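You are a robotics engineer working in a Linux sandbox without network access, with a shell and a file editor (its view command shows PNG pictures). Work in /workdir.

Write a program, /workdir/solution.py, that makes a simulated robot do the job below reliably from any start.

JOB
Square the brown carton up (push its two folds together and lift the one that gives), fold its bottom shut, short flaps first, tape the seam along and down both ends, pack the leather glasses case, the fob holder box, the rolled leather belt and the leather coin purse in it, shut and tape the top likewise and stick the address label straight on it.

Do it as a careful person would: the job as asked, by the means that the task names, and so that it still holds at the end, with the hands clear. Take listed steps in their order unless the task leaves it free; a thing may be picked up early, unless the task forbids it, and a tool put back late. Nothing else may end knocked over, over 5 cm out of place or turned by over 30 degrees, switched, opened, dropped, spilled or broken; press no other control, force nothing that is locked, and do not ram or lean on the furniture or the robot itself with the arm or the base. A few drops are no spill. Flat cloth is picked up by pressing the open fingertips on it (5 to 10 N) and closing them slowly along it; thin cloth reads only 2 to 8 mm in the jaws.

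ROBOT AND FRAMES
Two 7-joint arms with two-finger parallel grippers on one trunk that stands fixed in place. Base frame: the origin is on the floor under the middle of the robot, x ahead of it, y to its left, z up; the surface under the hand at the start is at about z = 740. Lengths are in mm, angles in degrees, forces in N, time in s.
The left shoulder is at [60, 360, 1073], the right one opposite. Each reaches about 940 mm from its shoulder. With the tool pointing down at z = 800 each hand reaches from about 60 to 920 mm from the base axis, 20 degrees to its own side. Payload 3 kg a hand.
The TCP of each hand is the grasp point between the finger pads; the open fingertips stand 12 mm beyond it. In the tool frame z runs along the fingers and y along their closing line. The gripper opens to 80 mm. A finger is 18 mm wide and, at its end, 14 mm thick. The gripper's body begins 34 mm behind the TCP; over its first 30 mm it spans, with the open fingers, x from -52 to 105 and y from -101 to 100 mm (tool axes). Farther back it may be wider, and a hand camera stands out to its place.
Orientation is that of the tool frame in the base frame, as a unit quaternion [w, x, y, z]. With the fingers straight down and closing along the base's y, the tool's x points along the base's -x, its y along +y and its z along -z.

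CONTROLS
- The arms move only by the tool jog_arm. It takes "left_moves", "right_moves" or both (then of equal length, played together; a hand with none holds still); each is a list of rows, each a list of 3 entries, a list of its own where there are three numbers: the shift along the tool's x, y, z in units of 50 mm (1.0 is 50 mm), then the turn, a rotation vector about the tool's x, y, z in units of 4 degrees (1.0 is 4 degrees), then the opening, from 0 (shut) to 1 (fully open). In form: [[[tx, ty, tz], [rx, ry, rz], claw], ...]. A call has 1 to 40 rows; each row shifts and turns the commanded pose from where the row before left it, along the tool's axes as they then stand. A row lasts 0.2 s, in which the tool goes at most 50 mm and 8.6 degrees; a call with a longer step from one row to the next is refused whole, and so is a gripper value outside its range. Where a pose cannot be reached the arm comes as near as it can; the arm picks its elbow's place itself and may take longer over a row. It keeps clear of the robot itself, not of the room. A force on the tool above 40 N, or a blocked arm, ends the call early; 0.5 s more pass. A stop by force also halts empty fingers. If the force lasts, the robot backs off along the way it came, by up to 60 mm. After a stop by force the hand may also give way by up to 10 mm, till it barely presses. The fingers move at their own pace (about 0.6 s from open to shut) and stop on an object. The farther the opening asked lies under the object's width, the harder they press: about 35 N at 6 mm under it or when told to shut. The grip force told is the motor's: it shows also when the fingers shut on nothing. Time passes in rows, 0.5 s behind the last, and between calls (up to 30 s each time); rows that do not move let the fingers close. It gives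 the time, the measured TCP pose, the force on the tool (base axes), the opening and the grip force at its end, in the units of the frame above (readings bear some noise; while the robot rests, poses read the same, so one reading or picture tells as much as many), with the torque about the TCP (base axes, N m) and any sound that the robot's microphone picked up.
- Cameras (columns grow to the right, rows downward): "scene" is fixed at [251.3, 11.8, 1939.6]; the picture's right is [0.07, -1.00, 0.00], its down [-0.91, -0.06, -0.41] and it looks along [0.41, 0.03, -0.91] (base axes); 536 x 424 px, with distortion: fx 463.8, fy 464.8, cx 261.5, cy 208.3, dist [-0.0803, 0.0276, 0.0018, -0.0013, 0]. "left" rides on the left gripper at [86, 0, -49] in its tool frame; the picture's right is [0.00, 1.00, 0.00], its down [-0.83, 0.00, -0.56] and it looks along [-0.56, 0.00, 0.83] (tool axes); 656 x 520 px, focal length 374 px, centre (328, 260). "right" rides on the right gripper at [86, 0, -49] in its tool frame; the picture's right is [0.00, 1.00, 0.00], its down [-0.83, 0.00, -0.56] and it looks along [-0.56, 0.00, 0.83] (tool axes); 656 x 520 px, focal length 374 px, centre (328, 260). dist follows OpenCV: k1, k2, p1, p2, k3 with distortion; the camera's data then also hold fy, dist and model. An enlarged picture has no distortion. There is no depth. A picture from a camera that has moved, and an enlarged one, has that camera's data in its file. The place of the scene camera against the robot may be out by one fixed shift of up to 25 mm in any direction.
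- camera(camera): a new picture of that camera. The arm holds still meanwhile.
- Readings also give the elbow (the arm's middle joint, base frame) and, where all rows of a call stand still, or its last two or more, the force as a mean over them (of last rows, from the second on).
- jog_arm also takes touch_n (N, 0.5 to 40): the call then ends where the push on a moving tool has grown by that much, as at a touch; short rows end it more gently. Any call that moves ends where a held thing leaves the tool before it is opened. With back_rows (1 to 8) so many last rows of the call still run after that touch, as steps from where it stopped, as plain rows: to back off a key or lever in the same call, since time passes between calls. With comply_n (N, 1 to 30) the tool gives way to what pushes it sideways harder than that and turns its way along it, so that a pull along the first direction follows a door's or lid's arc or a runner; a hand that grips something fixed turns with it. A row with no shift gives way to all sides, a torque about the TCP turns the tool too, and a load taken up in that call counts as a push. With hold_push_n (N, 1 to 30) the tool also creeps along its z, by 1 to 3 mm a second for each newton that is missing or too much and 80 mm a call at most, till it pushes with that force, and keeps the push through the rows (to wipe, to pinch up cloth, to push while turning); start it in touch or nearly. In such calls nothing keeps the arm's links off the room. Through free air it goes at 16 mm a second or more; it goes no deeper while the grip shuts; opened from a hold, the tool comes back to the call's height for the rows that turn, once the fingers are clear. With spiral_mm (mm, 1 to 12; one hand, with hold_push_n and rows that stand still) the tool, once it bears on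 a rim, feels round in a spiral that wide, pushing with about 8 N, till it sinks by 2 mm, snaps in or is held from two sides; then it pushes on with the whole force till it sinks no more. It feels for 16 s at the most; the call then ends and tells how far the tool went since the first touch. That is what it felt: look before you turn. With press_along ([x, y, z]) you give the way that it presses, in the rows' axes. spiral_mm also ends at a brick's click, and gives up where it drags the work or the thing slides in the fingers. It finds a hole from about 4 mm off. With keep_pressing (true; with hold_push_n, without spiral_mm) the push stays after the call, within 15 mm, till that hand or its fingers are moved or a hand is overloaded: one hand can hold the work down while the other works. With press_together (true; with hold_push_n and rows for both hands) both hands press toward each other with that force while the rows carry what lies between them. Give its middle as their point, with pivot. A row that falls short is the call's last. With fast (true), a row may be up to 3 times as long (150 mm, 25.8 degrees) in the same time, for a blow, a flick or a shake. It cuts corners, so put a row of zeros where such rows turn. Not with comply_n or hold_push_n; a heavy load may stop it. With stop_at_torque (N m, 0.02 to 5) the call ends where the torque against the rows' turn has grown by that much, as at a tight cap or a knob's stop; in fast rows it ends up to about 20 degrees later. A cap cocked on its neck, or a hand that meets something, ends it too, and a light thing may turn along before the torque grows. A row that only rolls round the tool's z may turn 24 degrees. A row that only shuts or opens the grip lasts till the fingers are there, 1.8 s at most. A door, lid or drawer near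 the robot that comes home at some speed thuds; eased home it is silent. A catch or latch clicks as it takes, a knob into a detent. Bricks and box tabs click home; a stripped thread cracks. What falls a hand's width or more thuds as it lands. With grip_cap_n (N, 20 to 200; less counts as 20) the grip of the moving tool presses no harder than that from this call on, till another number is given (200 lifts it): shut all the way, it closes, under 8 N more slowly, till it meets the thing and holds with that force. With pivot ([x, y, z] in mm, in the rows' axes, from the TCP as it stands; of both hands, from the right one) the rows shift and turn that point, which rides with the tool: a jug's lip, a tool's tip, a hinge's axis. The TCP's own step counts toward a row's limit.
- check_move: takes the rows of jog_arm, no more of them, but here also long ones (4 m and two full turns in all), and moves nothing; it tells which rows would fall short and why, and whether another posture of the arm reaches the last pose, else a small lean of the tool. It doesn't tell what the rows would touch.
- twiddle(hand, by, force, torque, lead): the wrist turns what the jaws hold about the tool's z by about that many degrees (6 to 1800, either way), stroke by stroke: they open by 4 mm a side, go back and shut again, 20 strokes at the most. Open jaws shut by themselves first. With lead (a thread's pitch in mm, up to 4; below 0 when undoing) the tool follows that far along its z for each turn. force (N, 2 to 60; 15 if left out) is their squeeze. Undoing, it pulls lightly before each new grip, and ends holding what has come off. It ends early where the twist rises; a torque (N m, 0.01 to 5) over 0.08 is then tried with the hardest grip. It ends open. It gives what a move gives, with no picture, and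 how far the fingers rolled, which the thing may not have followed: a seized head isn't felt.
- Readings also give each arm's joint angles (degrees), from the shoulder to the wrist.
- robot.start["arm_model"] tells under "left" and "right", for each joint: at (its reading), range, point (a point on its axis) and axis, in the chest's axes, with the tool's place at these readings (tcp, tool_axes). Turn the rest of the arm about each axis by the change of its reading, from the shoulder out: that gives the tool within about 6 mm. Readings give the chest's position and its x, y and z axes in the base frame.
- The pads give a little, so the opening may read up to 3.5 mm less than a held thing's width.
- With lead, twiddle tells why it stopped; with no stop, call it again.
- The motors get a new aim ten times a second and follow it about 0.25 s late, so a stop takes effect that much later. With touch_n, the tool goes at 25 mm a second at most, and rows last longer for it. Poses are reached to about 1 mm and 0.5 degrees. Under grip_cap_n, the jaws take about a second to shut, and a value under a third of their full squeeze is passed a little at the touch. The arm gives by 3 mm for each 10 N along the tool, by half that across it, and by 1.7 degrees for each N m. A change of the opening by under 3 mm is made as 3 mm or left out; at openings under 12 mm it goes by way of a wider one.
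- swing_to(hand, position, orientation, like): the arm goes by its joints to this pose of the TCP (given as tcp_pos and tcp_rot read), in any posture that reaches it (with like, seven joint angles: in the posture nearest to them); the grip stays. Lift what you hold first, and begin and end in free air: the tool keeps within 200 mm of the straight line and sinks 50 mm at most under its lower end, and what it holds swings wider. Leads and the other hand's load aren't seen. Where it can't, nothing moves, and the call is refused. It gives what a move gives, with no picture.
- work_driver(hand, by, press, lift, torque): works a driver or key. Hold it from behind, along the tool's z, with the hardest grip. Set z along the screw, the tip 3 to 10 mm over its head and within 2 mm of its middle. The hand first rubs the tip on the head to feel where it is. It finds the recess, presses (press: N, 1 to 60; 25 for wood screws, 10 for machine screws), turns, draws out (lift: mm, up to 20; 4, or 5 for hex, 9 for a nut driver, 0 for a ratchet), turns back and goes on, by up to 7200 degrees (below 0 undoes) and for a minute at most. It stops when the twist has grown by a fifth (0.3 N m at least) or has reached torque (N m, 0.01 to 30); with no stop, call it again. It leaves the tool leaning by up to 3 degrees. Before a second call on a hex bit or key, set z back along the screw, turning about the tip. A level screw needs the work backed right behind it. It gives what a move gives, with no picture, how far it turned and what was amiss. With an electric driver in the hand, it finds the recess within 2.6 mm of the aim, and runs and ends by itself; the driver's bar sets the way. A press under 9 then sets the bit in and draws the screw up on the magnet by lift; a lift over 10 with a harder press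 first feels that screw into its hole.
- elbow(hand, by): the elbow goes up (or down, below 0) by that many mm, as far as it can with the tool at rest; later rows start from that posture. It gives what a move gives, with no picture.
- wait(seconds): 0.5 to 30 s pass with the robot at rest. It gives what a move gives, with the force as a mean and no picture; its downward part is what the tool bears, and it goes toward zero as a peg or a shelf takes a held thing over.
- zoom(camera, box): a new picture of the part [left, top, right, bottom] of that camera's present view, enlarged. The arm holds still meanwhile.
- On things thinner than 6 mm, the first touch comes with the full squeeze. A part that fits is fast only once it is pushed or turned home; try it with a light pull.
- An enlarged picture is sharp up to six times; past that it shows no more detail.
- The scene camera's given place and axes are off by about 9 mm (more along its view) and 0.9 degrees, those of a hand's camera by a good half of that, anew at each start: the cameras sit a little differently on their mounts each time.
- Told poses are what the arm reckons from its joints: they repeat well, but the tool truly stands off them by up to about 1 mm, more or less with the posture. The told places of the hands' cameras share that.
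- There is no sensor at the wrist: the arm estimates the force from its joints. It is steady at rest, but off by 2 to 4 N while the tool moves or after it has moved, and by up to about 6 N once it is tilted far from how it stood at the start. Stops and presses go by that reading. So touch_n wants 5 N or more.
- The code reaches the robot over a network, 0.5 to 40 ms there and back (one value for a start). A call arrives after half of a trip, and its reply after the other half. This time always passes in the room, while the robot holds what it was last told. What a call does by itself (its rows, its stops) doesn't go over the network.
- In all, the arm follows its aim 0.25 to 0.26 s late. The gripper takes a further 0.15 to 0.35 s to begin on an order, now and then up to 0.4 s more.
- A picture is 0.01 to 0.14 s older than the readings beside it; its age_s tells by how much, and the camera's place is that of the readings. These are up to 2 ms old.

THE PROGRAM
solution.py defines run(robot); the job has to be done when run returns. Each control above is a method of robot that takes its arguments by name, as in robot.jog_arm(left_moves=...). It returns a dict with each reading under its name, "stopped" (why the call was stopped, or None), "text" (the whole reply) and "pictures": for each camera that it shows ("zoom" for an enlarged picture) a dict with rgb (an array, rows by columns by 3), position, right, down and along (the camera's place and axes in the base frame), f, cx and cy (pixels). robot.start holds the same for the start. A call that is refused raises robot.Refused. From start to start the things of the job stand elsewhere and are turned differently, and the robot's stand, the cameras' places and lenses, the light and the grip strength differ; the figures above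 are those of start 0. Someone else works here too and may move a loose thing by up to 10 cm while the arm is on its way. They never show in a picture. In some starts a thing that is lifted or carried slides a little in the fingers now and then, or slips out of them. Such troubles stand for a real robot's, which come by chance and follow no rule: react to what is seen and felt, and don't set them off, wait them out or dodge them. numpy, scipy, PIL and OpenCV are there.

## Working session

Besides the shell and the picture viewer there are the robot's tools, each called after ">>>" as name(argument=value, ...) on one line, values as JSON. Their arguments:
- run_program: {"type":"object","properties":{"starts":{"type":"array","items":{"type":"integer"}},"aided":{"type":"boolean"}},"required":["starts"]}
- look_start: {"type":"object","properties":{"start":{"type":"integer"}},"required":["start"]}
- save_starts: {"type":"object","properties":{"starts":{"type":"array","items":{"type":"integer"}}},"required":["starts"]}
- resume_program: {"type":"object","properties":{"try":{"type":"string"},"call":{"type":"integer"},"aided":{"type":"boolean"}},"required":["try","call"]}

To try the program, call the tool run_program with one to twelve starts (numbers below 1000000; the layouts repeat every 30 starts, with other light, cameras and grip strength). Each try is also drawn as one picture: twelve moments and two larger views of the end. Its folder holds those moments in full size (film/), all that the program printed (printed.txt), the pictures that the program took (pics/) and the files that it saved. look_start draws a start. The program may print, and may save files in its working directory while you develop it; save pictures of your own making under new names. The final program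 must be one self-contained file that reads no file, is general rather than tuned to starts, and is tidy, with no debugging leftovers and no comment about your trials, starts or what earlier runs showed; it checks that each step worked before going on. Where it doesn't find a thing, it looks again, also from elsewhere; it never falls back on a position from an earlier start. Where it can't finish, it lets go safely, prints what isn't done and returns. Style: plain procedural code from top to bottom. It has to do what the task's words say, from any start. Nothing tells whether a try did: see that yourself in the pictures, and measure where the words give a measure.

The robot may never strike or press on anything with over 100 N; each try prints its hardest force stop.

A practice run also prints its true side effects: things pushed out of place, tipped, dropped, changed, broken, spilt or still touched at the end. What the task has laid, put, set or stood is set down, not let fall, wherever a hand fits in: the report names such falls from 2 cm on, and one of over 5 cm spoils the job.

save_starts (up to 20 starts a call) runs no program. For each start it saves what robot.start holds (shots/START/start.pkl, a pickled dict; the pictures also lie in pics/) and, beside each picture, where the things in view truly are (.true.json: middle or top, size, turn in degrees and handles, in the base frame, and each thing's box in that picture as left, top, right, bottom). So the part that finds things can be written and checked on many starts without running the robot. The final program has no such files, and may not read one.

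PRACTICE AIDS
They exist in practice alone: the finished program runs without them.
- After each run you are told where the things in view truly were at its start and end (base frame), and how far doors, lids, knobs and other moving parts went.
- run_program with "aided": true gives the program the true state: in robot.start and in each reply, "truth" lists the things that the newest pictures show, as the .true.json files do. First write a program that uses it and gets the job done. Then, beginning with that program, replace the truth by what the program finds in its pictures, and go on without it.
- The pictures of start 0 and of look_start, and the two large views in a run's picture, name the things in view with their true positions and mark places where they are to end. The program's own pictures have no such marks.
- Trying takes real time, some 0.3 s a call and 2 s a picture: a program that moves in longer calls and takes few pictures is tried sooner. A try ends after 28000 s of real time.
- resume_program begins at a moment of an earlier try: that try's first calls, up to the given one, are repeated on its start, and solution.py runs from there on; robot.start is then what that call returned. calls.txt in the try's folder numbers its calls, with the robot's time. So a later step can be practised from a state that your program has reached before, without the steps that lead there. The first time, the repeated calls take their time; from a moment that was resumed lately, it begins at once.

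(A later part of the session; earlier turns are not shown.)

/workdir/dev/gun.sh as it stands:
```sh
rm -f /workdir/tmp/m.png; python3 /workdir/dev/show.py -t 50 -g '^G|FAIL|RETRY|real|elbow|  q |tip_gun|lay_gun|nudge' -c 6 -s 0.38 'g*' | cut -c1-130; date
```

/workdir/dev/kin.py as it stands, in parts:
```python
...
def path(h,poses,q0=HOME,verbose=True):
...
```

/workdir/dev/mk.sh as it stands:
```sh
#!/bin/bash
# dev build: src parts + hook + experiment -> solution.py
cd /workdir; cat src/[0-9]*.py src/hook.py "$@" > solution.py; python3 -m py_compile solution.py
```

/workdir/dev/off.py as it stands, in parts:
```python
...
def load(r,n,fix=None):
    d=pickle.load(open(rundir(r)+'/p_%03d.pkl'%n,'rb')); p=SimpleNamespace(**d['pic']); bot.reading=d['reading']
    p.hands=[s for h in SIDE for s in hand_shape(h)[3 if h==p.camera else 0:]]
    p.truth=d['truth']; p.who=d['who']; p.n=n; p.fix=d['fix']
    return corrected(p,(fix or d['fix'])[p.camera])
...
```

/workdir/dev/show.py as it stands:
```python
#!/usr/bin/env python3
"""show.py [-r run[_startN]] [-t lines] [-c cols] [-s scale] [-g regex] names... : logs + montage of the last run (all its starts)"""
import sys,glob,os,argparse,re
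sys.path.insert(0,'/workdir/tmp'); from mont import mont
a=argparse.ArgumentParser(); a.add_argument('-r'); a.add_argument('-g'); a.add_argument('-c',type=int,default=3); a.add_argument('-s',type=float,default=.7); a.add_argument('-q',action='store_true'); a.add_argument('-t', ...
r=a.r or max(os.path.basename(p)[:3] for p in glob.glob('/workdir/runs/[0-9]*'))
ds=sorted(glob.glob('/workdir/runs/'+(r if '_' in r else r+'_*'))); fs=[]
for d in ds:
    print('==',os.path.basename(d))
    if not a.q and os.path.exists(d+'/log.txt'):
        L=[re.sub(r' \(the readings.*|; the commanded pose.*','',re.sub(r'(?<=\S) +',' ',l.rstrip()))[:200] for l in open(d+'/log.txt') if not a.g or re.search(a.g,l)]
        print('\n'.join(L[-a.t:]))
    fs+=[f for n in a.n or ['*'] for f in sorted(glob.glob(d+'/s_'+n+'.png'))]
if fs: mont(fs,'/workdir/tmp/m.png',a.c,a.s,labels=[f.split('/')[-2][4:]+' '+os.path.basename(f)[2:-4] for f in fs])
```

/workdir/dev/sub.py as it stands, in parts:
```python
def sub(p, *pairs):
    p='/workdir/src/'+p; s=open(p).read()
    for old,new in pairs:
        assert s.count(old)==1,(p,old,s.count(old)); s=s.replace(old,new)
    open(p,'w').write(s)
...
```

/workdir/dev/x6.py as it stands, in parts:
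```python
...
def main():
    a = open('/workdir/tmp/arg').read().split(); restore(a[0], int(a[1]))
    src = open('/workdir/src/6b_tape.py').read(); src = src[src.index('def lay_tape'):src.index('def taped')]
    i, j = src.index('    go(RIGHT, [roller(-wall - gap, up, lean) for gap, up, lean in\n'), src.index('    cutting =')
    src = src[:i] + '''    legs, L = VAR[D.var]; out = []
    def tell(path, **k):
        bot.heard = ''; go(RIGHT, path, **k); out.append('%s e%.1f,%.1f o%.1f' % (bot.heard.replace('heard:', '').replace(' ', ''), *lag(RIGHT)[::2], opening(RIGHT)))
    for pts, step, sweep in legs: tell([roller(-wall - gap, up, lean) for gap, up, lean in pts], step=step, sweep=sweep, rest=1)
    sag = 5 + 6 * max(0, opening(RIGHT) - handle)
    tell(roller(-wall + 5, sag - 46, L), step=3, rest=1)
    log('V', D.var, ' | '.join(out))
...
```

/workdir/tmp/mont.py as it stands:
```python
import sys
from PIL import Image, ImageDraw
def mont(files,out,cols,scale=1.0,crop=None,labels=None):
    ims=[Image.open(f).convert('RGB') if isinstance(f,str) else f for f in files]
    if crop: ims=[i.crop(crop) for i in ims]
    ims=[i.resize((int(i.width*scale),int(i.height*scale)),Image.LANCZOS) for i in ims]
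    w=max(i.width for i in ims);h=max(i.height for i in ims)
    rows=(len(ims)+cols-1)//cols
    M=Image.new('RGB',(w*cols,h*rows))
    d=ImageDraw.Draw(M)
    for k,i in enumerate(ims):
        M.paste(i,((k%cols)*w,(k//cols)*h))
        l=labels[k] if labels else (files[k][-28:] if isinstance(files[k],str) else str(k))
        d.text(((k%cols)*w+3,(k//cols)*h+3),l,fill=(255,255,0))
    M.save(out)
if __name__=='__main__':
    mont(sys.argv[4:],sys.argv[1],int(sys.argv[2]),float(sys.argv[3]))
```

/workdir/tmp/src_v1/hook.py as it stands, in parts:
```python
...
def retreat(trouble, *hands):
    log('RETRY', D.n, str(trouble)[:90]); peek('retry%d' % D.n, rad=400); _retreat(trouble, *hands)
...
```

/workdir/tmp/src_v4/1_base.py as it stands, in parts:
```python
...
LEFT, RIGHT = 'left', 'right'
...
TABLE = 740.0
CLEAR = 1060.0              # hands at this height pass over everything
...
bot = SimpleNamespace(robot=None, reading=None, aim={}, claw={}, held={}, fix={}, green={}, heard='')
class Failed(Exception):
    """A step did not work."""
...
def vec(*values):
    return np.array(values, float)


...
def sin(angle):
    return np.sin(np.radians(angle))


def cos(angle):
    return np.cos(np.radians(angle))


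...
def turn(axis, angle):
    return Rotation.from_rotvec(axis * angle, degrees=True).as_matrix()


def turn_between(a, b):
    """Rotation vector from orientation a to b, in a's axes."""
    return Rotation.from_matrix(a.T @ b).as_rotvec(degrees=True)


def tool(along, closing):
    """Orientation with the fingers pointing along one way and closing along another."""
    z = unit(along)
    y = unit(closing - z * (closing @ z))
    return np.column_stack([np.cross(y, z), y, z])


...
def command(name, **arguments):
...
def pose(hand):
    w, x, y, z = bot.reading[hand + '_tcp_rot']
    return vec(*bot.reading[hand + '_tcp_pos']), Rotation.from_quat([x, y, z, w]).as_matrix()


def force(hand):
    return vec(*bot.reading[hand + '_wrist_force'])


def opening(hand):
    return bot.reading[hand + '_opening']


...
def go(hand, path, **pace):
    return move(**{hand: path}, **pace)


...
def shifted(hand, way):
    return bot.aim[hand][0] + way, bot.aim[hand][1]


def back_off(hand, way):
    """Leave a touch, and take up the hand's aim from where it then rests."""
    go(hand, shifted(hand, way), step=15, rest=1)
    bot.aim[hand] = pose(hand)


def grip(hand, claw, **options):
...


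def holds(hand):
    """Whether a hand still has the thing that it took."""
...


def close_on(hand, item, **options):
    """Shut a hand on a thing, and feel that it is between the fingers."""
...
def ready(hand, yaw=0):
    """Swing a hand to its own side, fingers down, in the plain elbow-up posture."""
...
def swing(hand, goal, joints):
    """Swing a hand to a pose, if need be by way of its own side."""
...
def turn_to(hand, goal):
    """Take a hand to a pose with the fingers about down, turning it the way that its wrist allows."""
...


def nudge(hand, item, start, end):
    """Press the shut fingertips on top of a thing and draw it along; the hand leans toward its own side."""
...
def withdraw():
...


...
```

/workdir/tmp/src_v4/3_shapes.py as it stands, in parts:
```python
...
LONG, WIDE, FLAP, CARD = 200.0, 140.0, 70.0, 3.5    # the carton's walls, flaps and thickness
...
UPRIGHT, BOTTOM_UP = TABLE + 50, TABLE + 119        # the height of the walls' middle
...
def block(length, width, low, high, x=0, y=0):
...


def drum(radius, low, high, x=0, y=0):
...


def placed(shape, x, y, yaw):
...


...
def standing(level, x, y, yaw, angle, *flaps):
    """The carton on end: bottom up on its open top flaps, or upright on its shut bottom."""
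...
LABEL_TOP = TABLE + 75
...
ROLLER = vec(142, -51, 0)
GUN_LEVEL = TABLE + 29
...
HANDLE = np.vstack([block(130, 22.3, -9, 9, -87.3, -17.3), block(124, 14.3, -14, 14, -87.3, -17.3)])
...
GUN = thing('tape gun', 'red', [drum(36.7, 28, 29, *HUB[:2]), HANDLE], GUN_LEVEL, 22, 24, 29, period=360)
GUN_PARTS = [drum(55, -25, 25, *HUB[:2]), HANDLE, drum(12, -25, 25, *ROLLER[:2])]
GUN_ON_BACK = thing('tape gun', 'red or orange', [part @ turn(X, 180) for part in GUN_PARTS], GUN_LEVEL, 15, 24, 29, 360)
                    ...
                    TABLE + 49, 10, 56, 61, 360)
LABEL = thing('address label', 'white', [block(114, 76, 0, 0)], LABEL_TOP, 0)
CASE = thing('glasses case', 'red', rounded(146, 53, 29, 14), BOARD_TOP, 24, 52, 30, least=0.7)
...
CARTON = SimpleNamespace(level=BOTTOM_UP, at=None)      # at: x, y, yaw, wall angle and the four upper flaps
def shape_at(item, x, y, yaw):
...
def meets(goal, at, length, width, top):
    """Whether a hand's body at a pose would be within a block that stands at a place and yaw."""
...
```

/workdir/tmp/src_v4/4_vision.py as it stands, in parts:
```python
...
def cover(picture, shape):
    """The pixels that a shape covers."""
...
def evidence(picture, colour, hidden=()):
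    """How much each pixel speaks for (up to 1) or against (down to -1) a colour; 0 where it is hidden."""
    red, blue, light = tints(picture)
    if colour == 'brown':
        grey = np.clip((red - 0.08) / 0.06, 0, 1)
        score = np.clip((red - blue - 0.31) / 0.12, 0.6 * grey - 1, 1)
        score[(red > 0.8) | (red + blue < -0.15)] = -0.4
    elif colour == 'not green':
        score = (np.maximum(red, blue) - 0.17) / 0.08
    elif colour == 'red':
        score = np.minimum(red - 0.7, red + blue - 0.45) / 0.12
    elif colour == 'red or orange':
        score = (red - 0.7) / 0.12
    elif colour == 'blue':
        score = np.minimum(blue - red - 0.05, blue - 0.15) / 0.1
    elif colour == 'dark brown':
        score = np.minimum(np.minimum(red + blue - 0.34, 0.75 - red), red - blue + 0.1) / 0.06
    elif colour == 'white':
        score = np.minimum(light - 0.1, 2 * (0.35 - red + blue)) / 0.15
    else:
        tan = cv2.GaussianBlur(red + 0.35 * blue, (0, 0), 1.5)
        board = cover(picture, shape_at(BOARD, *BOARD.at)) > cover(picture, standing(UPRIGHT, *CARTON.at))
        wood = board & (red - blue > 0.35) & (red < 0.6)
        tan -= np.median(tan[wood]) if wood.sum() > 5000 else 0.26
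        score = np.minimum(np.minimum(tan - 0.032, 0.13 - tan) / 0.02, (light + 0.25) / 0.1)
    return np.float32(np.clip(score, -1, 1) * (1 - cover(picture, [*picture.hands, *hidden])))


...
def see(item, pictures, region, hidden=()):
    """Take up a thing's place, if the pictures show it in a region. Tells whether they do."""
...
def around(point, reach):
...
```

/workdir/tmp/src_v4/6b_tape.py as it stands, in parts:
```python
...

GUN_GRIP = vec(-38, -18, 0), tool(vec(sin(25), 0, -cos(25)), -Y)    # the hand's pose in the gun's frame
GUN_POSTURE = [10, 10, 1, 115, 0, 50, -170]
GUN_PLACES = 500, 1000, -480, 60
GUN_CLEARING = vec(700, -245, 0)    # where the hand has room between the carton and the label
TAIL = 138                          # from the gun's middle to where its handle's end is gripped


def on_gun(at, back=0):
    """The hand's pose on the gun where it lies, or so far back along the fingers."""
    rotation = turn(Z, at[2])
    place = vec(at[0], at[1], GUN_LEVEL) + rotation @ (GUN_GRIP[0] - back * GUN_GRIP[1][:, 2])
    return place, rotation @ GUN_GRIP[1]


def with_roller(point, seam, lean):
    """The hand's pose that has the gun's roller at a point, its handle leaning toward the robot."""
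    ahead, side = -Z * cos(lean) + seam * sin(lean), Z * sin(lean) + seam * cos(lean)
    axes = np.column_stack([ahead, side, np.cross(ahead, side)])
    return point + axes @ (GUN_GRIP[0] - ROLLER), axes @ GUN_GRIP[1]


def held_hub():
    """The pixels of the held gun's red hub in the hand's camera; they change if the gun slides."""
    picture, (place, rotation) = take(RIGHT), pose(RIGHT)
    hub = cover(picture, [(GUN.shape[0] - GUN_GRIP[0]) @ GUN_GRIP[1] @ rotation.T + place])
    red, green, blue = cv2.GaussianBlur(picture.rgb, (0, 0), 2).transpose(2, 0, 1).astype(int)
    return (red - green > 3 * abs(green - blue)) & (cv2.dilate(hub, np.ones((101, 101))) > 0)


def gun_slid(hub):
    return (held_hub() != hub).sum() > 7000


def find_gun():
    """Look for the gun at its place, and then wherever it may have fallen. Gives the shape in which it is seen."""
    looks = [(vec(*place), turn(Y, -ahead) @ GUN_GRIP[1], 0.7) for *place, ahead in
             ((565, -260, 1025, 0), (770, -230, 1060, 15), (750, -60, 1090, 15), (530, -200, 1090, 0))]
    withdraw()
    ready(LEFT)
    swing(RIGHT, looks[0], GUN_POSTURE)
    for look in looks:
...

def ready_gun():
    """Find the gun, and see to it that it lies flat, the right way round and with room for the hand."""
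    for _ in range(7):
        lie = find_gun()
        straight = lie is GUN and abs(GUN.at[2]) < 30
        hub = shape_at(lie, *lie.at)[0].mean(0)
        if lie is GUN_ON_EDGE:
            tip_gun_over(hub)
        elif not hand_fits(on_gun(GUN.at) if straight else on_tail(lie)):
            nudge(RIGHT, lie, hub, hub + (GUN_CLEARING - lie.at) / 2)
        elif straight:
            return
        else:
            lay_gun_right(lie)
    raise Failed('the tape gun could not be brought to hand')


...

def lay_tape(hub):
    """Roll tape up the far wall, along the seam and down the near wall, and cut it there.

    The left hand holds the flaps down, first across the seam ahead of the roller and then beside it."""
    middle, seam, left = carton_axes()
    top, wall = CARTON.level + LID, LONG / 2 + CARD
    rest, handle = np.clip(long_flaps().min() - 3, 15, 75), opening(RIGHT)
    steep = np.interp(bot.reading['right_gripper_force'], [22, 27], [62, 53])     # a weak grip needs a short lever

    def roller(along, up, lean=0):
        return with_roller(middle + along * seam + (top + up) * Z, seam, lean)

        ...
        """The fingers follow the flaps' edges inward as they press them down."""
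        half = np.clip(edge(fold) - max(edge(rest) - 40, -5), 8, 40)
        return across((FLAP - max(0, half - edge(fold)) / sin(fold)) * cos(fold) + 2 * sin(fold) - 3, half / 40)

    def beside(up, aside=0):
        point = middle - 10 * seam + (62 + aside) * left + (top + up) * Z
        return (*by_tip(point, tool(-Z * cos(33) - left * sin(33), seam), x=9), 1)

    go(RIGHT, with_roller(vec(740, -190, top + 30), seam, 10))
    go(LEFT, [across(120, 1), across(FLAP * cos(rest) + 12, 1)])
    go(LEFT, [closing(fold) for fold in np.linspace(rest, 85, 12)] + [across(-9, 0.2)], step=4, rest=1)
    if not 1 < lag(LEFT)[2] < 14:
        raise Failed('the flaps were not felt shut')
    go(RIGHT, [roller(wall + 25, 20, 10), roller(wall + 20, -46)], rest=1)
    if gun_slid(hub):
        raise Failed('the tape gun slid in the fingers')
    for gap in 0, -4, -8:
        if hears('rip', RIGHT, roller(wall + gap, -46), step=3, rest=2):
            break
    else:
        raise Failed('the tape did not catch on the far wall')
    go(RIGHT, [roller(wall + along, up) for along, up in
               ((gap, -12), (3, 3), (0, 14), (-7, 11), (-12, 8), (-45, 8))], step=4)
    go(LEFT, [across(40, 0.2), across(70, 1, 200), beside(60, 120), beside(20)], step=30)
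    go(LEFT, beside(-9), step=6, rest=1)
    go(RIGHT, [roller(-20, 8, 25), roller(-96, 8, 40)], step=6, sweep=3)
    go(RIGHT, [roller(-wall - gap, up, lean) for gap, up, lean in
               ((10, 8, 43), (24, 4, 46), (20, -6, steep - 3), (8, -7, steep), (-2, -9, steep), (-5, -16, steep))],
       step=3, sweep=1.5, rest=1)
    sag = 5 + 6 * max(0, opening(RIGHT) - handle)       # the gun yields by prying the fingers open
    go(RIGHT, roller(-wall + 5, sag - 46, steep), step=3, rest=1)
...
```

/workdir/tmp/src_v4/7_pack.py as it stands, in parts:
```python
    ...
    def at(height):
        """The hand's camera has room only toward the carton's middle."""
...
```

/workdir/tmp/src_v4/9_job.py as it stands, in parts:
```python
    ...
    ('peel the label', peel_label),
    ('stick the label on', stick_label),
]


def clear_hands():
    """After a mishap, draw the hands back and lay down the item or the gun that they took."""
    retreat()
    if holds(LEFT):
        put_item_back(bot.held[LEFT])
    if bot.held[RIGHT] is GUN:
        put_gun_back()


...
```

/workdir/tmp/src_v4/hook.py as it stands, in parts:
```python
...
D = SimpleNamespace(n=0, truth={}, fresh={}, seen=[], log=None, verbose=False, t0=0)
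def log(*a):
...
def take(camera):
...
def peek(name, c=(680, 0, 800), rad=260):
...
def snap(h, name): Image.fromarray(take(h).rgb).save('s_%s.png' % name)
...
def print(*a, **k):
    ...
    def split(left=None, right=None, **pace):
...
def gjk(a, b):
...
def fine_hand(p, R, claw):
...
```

View /workdir/tmp/m.png

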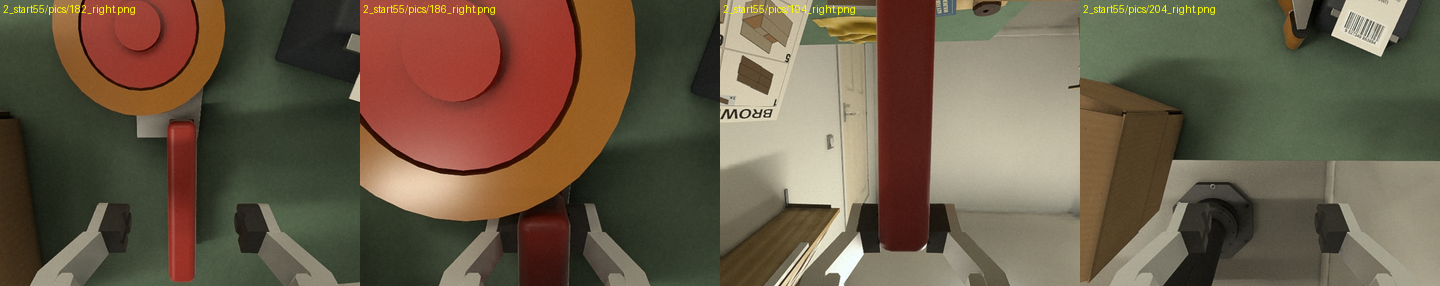

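```bash
cd /workdir; cat > dev/x8.py <<'E'
def main():
    for k in range(2):
        r = command('camera', camera='scene'); t = D.truth.get('red tape gun', {})
        log('G', r['t'], t.get('centre'), t.get('yaw'), t.get('tilt'), pose(RIGHT)[0], opening(RIGHT), force(RIGHT), bot.reading['right_torque'])
        snap(RIGHT, 'g%d' % k); t = D.truth.get('red tape gun', {}); log('G', t)
        command('wait', seconds=12)
    peek('gz', c=(760, -120, 850), rad=300)
E
dev/mk.sh dev/x8.py
```

```text
(no output)
```

>>> resume_program(try="122_start55", call=157, aided=true)

```text
start 55: the program crashed; ended at 384 s after 1 calls; force stops 0; side effects: tape gun is still touched; picture: runs/123_start55/film.png
truly, at the start (base frame, mm): brown carton middle [720.0, 72.0, 742.0], turned -106.0 degrees; leather glasses case middle [837.0, 335.0, 761.0], turned -87.0 degrees; brown carton inside top [680.0, 84.0, 813.0], turned -106.0 degrees; fob holder box middle [743.0, 324.0, 763.0], turned -80.0 degrees; rolled leather belt middle [643.0, 364.0, 760.0], turned 126.0 degrees; leather coin purse middle [657.0, 265.0, 757.0], turned 4.0 degrees; address label middle [765.0, -412.0, 815.0], turned -111.0 degrees; red tape gun middle [744.0, -246.0, 769.0], turned -6.0 degrees; brown carton right wall middle [675.0, -92.0, 744.0], turned to 2.0 degrees (shut 90.0, open 0.0); brown carton right top flap middle [752.0, -113.0, 744.0], turned to -0.0 degrees (shut 90.0, open 0.0); brown carton back wall middle [683.0, -62.0, 751.0], turned to 178.0 degrees (shut 90.0, open 0.0); brown carton back top flap middle [764.0, -85.0, 751.0], turned to 0.0 degrees (shut 90.0, open 0.0); brown carton right bottom flap middle [598.0, -70.0, 744.0], turned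 to -0.0 degrees (shut 90.0, open 0.0); brown carton back bottom flap middle [602.0, -40.0, 751.0], turned to 0.0 degrees (shut 90.0, open 0.0); label feeder middle [789.0, -421.0, 777.0], turned -111.0 degrees; brown carton left bottom flap middle [652.0, 123.0, 748.0], turned to 0.0 degrees (shut 90.0, open 0.0)
truly, at the end (base frame, mm): brown carton middle [655.0, 38.0, 859.0], turned 176.0 degrees; leather glasses case middle [837.0, 335.0, 761.0], turned -87.0 degrees; brown carton inside top [650.0, -34.0, 901.0], turned 176.0 degrees; fob holder box middle [743.0, 324.0, 763.0], turned -80.0 degrees; rolled leather belt middle [643.0, 364.0, 760.0], turned 126.0 degrees; leather coin purse middle [657.0, 265.0, 757.0], turned 4.0 degrees; address label middle [765.0, -412.0, 815.0], turned -111.0 degrees; red tape gun middle [764.0, -191.0, 1088.0], turned -4.0 degrees; brown carton back bottom flap middle [641.0, -77.0, 929.0], turned to 52.7 degrees (shut 90.0, open 0.0); brown carton left bottom flap middle [713.0, -37.0, 904.0], turned to 88.6 degrees (shut 90.0, open 0.0); brown carton front bottom flap middle [653.0, 10.0, 929.0], turned to 52.8 degrees (shut 90.0, open 0.0); brown carton back wall middle [639.0, -105.0, 859.0], turned to 92.6 degrees (shut 90.0, open 0.0); brown carton left wall middle [749.0, -41.0, 859.0], turned to 87.4 degrees (shut 90.0, open 0.0); brown carton right bottom flap middle [581.0, -30.0, 904.0], turned to 88.6 degrees (shut 90.0, open 0.0); brown carton right wall middle [545.0, -26.0, 859.0], turned to 87.4 degrees (shut 90.0, open 0.0); brown carton back top flap middle [639.0, -104.0, 775.0], turned to 1.1 degrees (shut 90.0, open 0.0)
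truly, parts that move: brown carton right wall turns from 90 (shut) to 0 (open) degrees: 2 at the start, 2 to 135 on the way, 87.4 at the end; brown carton right top flap turns from 90 (shut) to 0 (open) degrees: -0 at the start, -0 to 0.3 on the way, 0.3 at the end; brown carton back wall turns from 90 (shut) to 0 (open) degrees: 178 at the start, 45 to 178 on the way, 92.6 at the end; brown carton back top flap turns from 90 (shut) to 0 (open) degrees: 0 at the start, -1 to 2.9 on the way, 1.1 at the end; brown carton right bottom flap turns from 90 (shut) to 0 (open) degrees: -0 at the start, -0 to 118.2 on the way, 88.6 at the end; brown carton back bottom flap turns from 90 (shut) to 0 (open) degrees: 0 at the start, -7 to 90.3 on the way, 52.7 at the end; brown carton left bottom flap turns from 90 (shut) to 0 (open) degrees: 0 at the start, 0 to 117.2 on the way, 88.6 at the end; brown carton left wall turns from 90 (shut) to 0 (open) degrees: 2 at the start, 2 to 135 on the way, 87.4 at the end
Traceback (most recent call last):
  File "solution.py", line 1747, in run
    try: main()
         ~~~~^^
  File "solution.py", line 1819, in main
    log('G', r['t'], t.get('centre'), t.get('yaw'), t.get('tilt'), pose(RIGHT)[0], opening(RIGHT), force(RIGHT), bot.reading['right_torque'])
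             ~^^^^^
KeyError: 't'
```

```bash
cd /workdir; python3 dev/show.py -c 3 -s 0.6 'g*'
```

```text
== 123_start55
```

View /workdir/tmp/m.png

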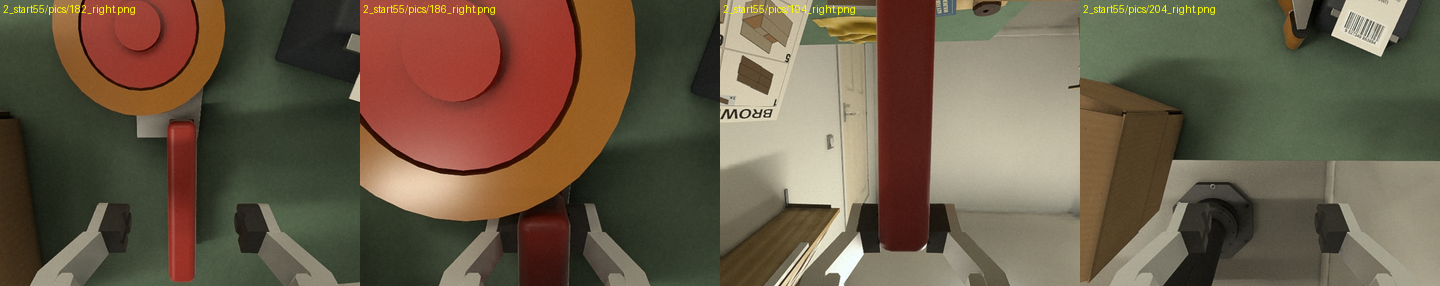

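```bash
cd /workdir; sed -i "s/log('G', r\['t'\], /log('G', bot.reading['t'], /" dev/x8.py; sed -i "s/seconds=12/seconds=2/" dev/x8.py; dev/mk.sh dev/x8.py
```

```text
(no output)
```

>>> resume_program(try="122_start55", call=160, aided=true)

```text
start 55: the program ran to its end; ended at 400 s after 8 calls; force stops 0; side effects: carton back bottom is still touched; carton front bottom is still touched; tape gun is still touched; picture: runs/124_start55/film.png
truly, at the start (base frame, mm): brown carton middle [720.0, 72.0, 742.0], turned -106.0 degrees; leather glasses case middle [837.0, 335.0, 761.0], turned -87.0 degrees; brown carton inside top [680.0, 84.0, 813.0], turned -106.0 degrees; fob holder box middle [743.0, 324.0, 763.0], turned -80.0 degrees; rolled leather belt middle [643.0, 364.0, 760.0], turned 126.0 degrees; leather coin purse middle [657.0, 265.0, 757.0], turned 4.0 degrees; address label middle [765.0, -412.0, 815.0], turned -111.0 degrees; red tape gun middle [744.0, -246.0, 769.0], turned -6.0 degrees; brown carton right wall middle [675.0, -92.0, 744.0], turned to 2.0 degrees (shut 90.0, open 0.0); brown carton right top flap middle [752.0, -113.0, 744.0], turned to -0.0 degrees (shut 90.0, open 0.0); brown carton back wall middle [683.0, -62.0, 751.0], turned to 178.0 degrees (shut 90.0, open 0.0); brown carton back top flap middle [764.0, -85.0, 751.0], turned to 0.0 degrees (shut 90.0, open 0.0); brown carton right bottom flap middle [598.0, -70.0, 744.0], turned to -0.0 degrees (shut 90.0, open 0.0); brown carton back bottom flap middle [602.0, -40.0, 751.0], turned to 0.0 degrees (shut 90.0, open 0.0); label feeder middle [789.0, -421.0, 777.0], turned -111.0 degrees; brown carton left bottom flap middle [652.0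, 123.0, 748.0], turned to 0.0 degrees (shut 90.0, open 0.0)
truly, at the end (base frame, mm): brown carton middle [655.0, 37.0, 859.0], turned 176.0 degrees; leather glasses case middle [837.0, 335.0, 761.0], turned -87.0 degrees; brown carton inside top [650.0, -34.0, 901.0], turned 176.0 degrees; fob holder box middle [743.0, 324.0, 763.0], turned -80.0 degrees; rolled leather belt middle [643.0, 364.0, 760.0], turned 126.0 degrees; leather coin purse middle [657.0, 265.0, 757.0], turned 4.0 degrees; address label middle [765.0, -412.0, 815.0], turned -111.0 degrees; red tape gun middle [819.0, -47.0, 1006.0], turned -18.0 degrees; brown carton back bottom flap middle [641.0, -70.0, 907.0], turned to 90.3 degrees (shut 90.0, open 0.0); brown carton front bottom flap middle [653.0, 2.0, 907.0], turned to 90.3 degrees (shut 90.0, open 0.0); brown carton back wall middle [639.0, -105.0, 859.0], turned to 92.8 degrees (shut 90.0, open 0.0); brown carton left bottom flap middle [713.0, -37.0, 903.0], turned to 90.0 degrees (shut 90.0, open 0.0); brown carton front top flap middle [655.0, 37.0, 775.0], turned to 0.2 degrees (shut 90.0, open 0.0); brown carton left wall middle [749.0, -41.0, 859.0], turned to 87.2 degrees (shut 90.0, open 0.0); carton leaflet middle [1091.0, 46.0, 873.0], turned -71.0 degrees; order board middle [743.0, 324.0, 743.0], turned -84.0 degrees
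truly, parts that move: brown carton right wall turns from 90 (shut) to 0 (open) degrees: 2 at the start, 2 to 87.4 on the way, 87.2 at the end; brown carton right top flap turns from 90 (shut) to 0 (open) degrees: -0 at the start, -0 to -0 on the way, -0 at the end; brown carton back wall turns from 90 (shut) to 0 (open) degrees: 178 at the start, 92.6 to 178 on the way, 92.8 at the end; brown carton back top flap turns from 90 (shut) to 0 (open) degrees: 0 at the start, 0 to 1.6 on the way, 1.6 at the end; brown carton right bottom flap turns from 90 (shut) to 0 (open) degrees: -0 at the start, -0 to 90 on the way, 90 at the end; brown carton back bottom flap turns from 90 (shut) to 0 (open) degrees: 0 at the start, 0 to 90.3 on the way, 90.3 at the end; brown carton left bottom flap turns from 90 (shut) to 0 (open) degrees: 0 at the start, 0 to 90 on the way, 90 at the end; brown carton front bottom flap turns from 90 (shut) to 0 (open) degrees: 52.8 at the start, 52.8 to 90.3 on the way, 90.3 at the end
```

```bash
cd /workdir; python3 dev/show.py -c 3 -s 0.6 'g*'
```

```text
== 124_start55
G 394.3 [820.0, -46.0, 1005.0] -86.0 90 [ 802.3 -45.3 1042.2] 21.8 [-0.8 0.1 -3.7] [-0.19, 0.18, -0.13]
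G {'name': 'red tape gun', 'centre': [819.0, -47.0, 1005.0], 'size': [307.0, 125.0, 58.0], 'yaw': -79.0, 'tilt': 90, 'foot_top_z': [851.0, 1159.0], 'handles': [[802.0, -45.0, 1098.0]]}
G 397.1 [819.0, -47.0, 1006.0] -17.0 90 [ 802. -45.5 1042.6] 21.8 [-1.3 -0.2 -2.7] [-0.23, 0.11, -0.12]
G {'name': 'red tape gun', 'centre': [819.0, -47.0, 1006.0], 'size': [307.0, 125.0, 58.0], 'yaw': -17.0, 'tilt': 90, 'foot_top_z': [852.0, 1159.0], 'handles': [[802.0, -45.0, 1099.0]]}
  ## 8 gz @655,37,859 y176.0 t90 bbf=90 bw=92 fbf=90 lbf=90
real s 12 robot s 400 calls 8
```

View /workdir/tmp/m.png

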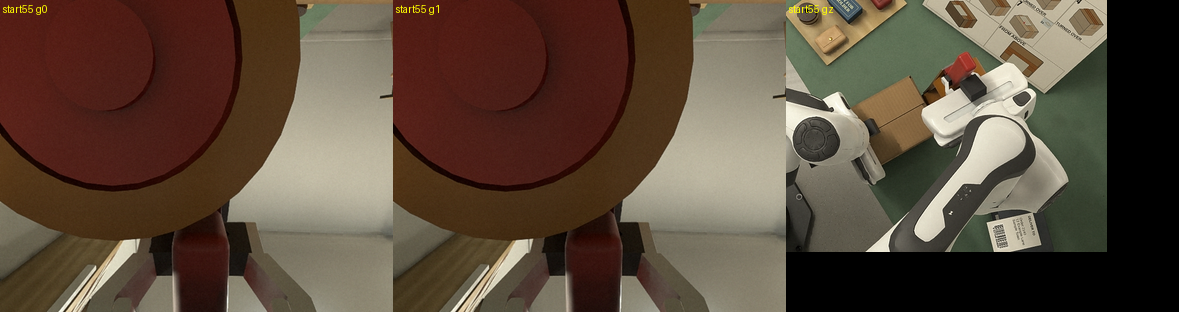

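```bash
cd /workdir; R=runs/122_start; ls ${R}52/pics/*left.png | xargs -n1 basename | cut -c1-3 | tr '\n' ' '; python3 - <<'E'
import json,glob
for f in sorted(glob.glob('/workdir/runs/122_start52/pics/*.json')):
    n=int(f.split('/')[-1][:3])
    if 270<n<720:
        j=json.load(open(f)); p=j['position']
        if (f.endswith('left.json') and p[0]<520) or (f.endswith('right.json') and p[0]>820 and j['along'][0]<-0.3): print(f.split('/')[-1][:-5],end=' ')
E
```

```text
000 004 007 009 011 014 016 038 051 069 081 098 110 125 137 157 168 184 200 218 231 262 313 322 371 380 429 438 487 496 544 551 560 608 617 665 674 693 703 708 710 712 722 726 729 731 741 745 747 749 759 763 765 767 778 782 791 819 867 876 914 918 318_right 322_left 376_right 380_left 434_right 438_left 492_right 496_left 556_right 560_left 613_right 617_left 670_right 674_left 
```

```bash
cd /workdir; R=runs/122_start; python3 tmp/mont.py tmp/m.png 6 0.38 ${R}52/pics/{318,376,434,492,613,670}_right.png ${R}52/pics/{322,380,438,496,617,674}_left.png ${R}52/pics/{281,288}_right.png ${R}56/pics/{389,397}_right.png ${R}59/pics/{421,424}_right.png
```

```text
(no output)
```

View /workdir/tmp/m.png

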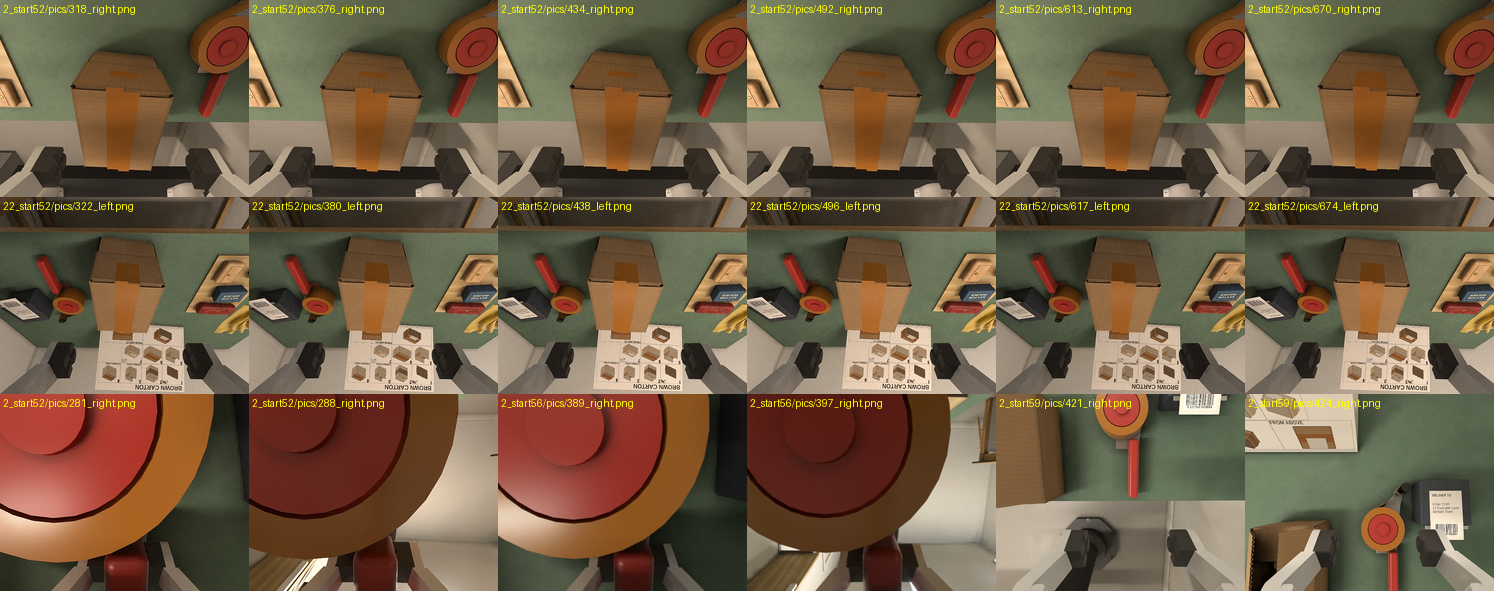

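```bash
cd /workdir
cat dev/sub.py; python3 - <<'E'
import re
f='/workdir/src/6b_tape.py'; s=open(f).read()
a=s.index("GUN_GRIP = "); b=s.index("def lay_tape")
new='''GUN_GRIP = vec(-38, -18, 0), tool(vec(sin(25), 0, -cos(25)), -Y)    # the hand's pose in the gun's frame
GUN_POSTURE = [10, 10, 1, 115, 0, 50, -170]
GUN_PLACES = 540, 980, -480, 60
GUN_CLEARING = vec(700, -245, 0)        # where the hand has room between the carton and the label
GUN_STAND = vec(785, -195, TABLE + 12)  # where its roller can stand, beside the carton's far end


def on_gun(at, back=0, up=0):
    """The hand's pose on the gun where it lies, or so far back along the fingers and up."""
    rotation = turn(Z, at[2])
    place = vec(at[0], at[1], GUN_LEVEL + up) + rotation @ (GUN_GRIP[0] - back * GUN_GRIP[1][:, 2])
    return place, rotation @ GUN_GRIP[1]


def with_roller(point, yaw=-90, pitch=90, lean=0):
    """The hand's pose that has the gun's roller at a point, its handle raised by pitch and leaning toward the robot."""
    axes = turn(Z, yaw) @ turn(Y, pitch) @ turn(Z, lean)
    return point + axes @ (GUN_GRIP[0] - ROLLER), axes @ GUN_GRIP[1]


def raising():
    """Waypoints that raise the gun from flat to upright, so close over the table that it has no height to fall."""
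    return [with_roller(GUN_STAND + vec(15, -75, 55), 0, 45), with_roller(GUN_STAND + vec(-15, -30, 45), -50, 70),
            with_roller(GUN_STAND + 45 * Z)]


def held_hub():
    """The pixels of the held gun's red hub in the hand's camera; they change if the gun slides."""
    picture, (place, rotation) = take(RIGHT), pose(RIGHT)
    hub = cover(picture, [(GUN.shape[0] - GUN_GRIP[0]) @ GUN_GRIP[1] @ rotation.T + place])
    red, green, blue = cv2.GaussianBlur(picture.rgb, (0, 0), 2).transpose(2, 0, 1).astype(int)
    return (red - green > 3 * abs(green - blue)) & (cv2.dilate(hub, np.ones((101, 101))) > 0)


def gun_slid(hub):
    return (held_hub() != hub).sum() > 7000


def find_gun():
    """Look for the gun at its place, and then wherever it may have been moved or have fallen."""
    looks = [(vec(*place), turn(Y, -ahead) @ GUN_GRIP[1], 0.7) for *place, ahead in
             ((640, -260, 1040, 10), (770, -230, 1060, 15), (750, -60, 1090, 15), (560, -260, 1040, 5))]
    withdraw()
    ready(LEFT)
    swing(RIGHT, looks[0], GUN_POSTURE)
    for look in looks:
        go(RIGHT, look, rest=1)
        if see(GUN, [take(RIGHT)], GUN_PLACES, standing(CARTON.level, *CARTON.at)):
            return
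    raise Failed('the tape gun was not found')


def reach_gun():
    """Find the gun, and draw it to where the hand has room for it, clear of the carton and the label."""
    for _ in range(5):
        find_gun()
        goal, hub = on_gun(GUN.at), shape_at(GUN, *GUN.at)[0].mean(0)
        if not (goal[0][0] > 830 or meets(goal, CARTON.at, LONG + 40, WIDE + 40, CLEAR)
                or meets(goal, LABEL.at, 120, 82, LABEL_TOP + 4)):
            return
        nudge(RIGHT, GUN, hub, hub + (GUN_CLEARING - GUN.at) / 2)
    raise Failed('the tape gun could not be brought into reach')


def pick_gun():
    """Follow the gun while the hand comes down, and lift it by its handle. Gives its hub's pixels."""
    for back in 130, 80, 80, 80:
        aimed = GUN.at
        turn_to(RIGHT, on_gun(aimed, back))
        if not see(GUN, [take(RIGHT)], around(aimed, 120)):
            raise Failed('the tape gun was lost from sight')
        if back == 80 and (abs(GUN.at - aimed) < 4).all():
            break
    go(RIGHT, on_gun(GUN.at, 45), step=25)
    if not go(RIGHT, on_gun(GUN.at), step=6, touch_n=15):
        raise Failed('the hand met something on its way to the tape gun')
    close_on(RIGHT, GUN)
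    hub = held_hub()
    go(RIGHT, [on_gun(GUN.at, 0, 25), on_gun(GUN.at, 45, 40)], step=10)
    return hub


def lower_gun():
    """Bring the held gun down flat over the table. Where it has slid down in the fingers, take it shorter first."""
    swing(RIGHT, with_roller(vec(600, -270, 980)), [0, 7, 0, 108, 65, 88, -117])
    go(RIGHT, with_roller(GUN_STAND + 135 * Z), step=30)
    if not go(RIGHT, with_roller(GUN_STAND + 45 * Z), step=5, touch_n=10):
        grip(RIGHT, (GUN.width + 2) / 80)
        go(RIGHT, with_roller(GUN_STAND), step=8)
        close_on(RIGHT, GUN)
    go(RIGHT, raising()[::-1], step=20, sweep=6)


def put_gun_back():
    """Lay the gun down where it was first taken from; fetch it there if it lies elsewhere."""
    if holds(RIGHT):
        lower_gun()
    else:
        bot.held[RIGHT] = None
        reach_gun()
        if (abs(GUN.at - GUN.home) < (20, 20, 12)).all():
            return
        pick_gun()
    turn_to(RIGHT, on_gun(GUN.home, 45, 40))
    go(RIGHT, on_gun(GUN.home, 0, 35), step=12)
    go(RIGHT, on_gun(GUN.home, 0, -10), step=4, touch_n=10)
    grip(RIGHT, 0.6)
    bot.held[RIGHT] = None
    go(RIGHT, on_gun(GUN.home, 120), step=25)


'''
s=s[:a]+new+s[b:]
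open(f,'w').write(s)
import sys; sys.path.insert(0,'/workdir/dev'); from sub import *
sub(f,("return with_roller(middle + along * seam + (top + up) * Z, seam, lean)","return with_roller(middle + along * seam + (top + up) * Z, CARTON.at[2] - 90, 90, lean)"),
("    go(RIGHT, with_roller(vec(740, -190, top + 30), seam, 10))\n","    go(RIGHT, raising(), step=20, sweep=6)\n"),
("go(RIGHT, [roller(wall + 25, 20, 10), roller(wall + 20, -46)], rest=1)","go(RIGHT, [shifted(RIGHT, (middle[0] + wall + 35 - GUN_STAND[0]) * X), roller(wall + 28, -46)], step=25, rest=1)"),
("    for gap in 0, -4, -8:","    for gap in 3, 0, -3, -6, -9:"),
("((gap, -12), (3, 3),","((gap - 2, -44), (gap - 2, -12), (3, 3),"),
("        ready_gun()\n","        reach_gun()\n"))
f='/workdir/src/3_shapes.py'; s=open(f).read()
a=s.index("GUN_PARTS = "); b=s.index("LABEL = thing"); s=s[:a]+s[b:]; open(f,'w').write(s)
sub('/workdir/src/4_vision.py',("    elif colour == 'red or orange':\n        score = (red - 0.7) / 0.12\n",""))
sub('/workdir/src/9_job.py',("    ('stick the label on', stick_label),\n","    ('stick the label on', stick_label),\n    ('see that the tape gun is back', put_gun_back),\n"),
("    retreat()\n    if holds(LEFT):","""    if bot.held[RIGHT] is GUN:      # it may hang too low to pass over the carton
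        with suppress(Failed):
            back_off(RIGHT, 30 * Z)
            go(RIGHT, shifted(RIGHT, min(0, GUN_STAND[1] - pose(RIGHT)[0][1]) * Y), step=20)
    retreat()
    if holds(LEFT):"""))
E
cat > tmp/gc.py <<'E'
import glob,sys
exec(''.join(open(f).read() for f in sorted(glob.glob('src/[0-9]*.py'))+['src/hook.py']))
parts=dict(roll=drum(55,-29,29,38.5,7.5),handle=HANDLE,roller=drum(13,-29,29,142,-51),plate=np.array([[x,y,z] for x,y in((-75,-30),(-75,5),(60,10),(150,-40),(150,-60)) for z in(-29,-25)],float))
def gun(p,R): return {k:(v-GUN_GRIP[0])@GUN_GRIP[1]@R.T+p for k,v in parts.items()}
def run_(path,feeders,carts):
    for i in range(len(path)-1):
        for f in (0,.25,.5,.75):
            (p,R),(q,S)=path[i],path[i+1]; P,Q=p+f*(q-p),R@turn(turn_between(R,S),f)
            o={**gun(P,Q),**fine_hand(P,Q,.3)}
            low=min(v[:,2].min() for v in o.values())-TABLE
            c=min((gjk(v,s),k) for k,v in o.items() for ct in carts for s in ct); d=min((gjk(v,s),k) for k,v in o.items() for s in feeders)
            w=P-Q[:,2]*210
            print('%.2f'%(i+f),P.round(),'low %.0f carton %.0f %s feeder %.0f %s wrist %.0f'%(low,*c,*d,np.linalg.norm(w-vec(60,-360,1073))))
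feeders=[placed([block(130,116,740,815,15)],*a)[0] for a in ((753,-390,-5),(772,-394,2),(784,-415,-19),(765,-412,-21),(773,-407,15))]
carts=[standing(BOTTOM_UP,660,-48,y,90,50,90,50,90)[i*3:i*3+3] for y in(-5,5) for i in (0,1)]
g=vec(740,-250,0); path=[on_gun(g,0,25),on_gun(g,45,40),*raising(),with_roller(vec(660+103.5+35,-195,797)),with_roller(vec(660+103.5+28,-48,863))]
run_(path+path[-1:],feeders,carts)
E
python3 tmp/gc.py | head -26
```

```text
def sub(p, *pairs):
    p='/workdir/src/'+p; s=open(p).read()
    for old,new in pairs:
        assert s.count(old)==1,(p,old,s.count(old)); s=s.replace(old,new)
    open(p,'w').write(s)
def cut(p,a,b):
    s=open('/workdir/src/'+p).read(); return s[s.index(a):s.index(b)]
0.00 [ 702. -268.  794.] low 25 carton 41 slab feeder 16 slab wrist 568
0.25 [ 697. -268.  808.] low 39 carton 41 slab feeder 27 plate wrist 561
0.50 [ 692. -268.  822.] low 53 carton 41 slab feeder 26 plate wrist 555
0.75 [ 688. -268.  836.] low 67 carton 41 slab feeder 24 roller wrist 549
1.00 [ 683. -268.  850.] low 81 carton 41 slab feeder 23 roller wrist 543
1.25 [ 680. -260.  871.] low 65 carton 36 slab feeder 27 roller wrist 579
1.50 [ 678. -252.  892.] low 51 carton 33 slab feeder 32 roller wrist 619
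1.75 [ 675. -245.  913.] low 42 carton 35 roll feeder 40 roller wrist 659
2.00 [ 673. -237.  934.] low 37 carton 27 roll feeder 50 roller wrist 698
2.25 [ 693. -217.  942.] low 33 carton 13 roll feeder 46 roller wrist 734
2.50 [ 714. -197.  950.] low 30 carton 0 roll feeder 51 roller wrist 762
2.75 [ 735. -177.  958.] low 31 carton 7 roll feeder 62 roller wrist 784
3.00 [ 756. -157.  966.] low 35 carton 12 roll feeder 79 roller wrist 797
3.25 [ 771. -166.  969.] low 34 carton 26 roll feeder 81 roller wrist 791
3.50 [ 787. -176.  972.] low 36 carton 36 plate feeder 87 roller wrist 783
3.75 [ 802. -185.  974.] low 39 carton 42 roll feeder 96 roller wrist 772
4.00 [ 818. -195.  977.] low 44 carton 42 roller feeder 99 cam wrist 758
4.25 [ 821. -195.  977.] low 44 carton 44 roller feeder 99 cam wrist 762
4.50 [ 825. -195.  977.] low 44 carton 46 roller feeder 99 cam wrist 765
4.75 [ 828. -195.  977.] low 44 carton 48 roller feeder 99 cam wrist 769
5.00 [ 832. -195.  977.] low 44 carton 50 roller feeder 99 cam wrist 772
5.25 [ 830. -158.  994.] low 60 carton 25 roller feeder 129 cam wrist 770
5.50 [ 828. -121. 1010.] low 77 carton 13 roller feeder 162 cam wrist 770
5.75 [ 826.  -85. 1026.] low 94 carton 11 roller feeder 197 cam wrist 772
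6.00 [ 824.  -48. 1043.] low 110 carton 12 roller feeder 200 arm wrist 776
6.25 [ 824.  -48. 1043.] low 110 carton 12 roller feeder 200 arm wrist 776Traceback (most recent call last):
  File "<stdin>", line 119, in <module>
  File "/workdir/dev/sub.py", line 2, in sub
    p='/workdir/src/'+p; s=open(p).read()
                           ~~~~^^^
FileNotFoundError: [Errno 2] No such file or directory: '/workdir/src//workdir/src/6b_tape.py'
```

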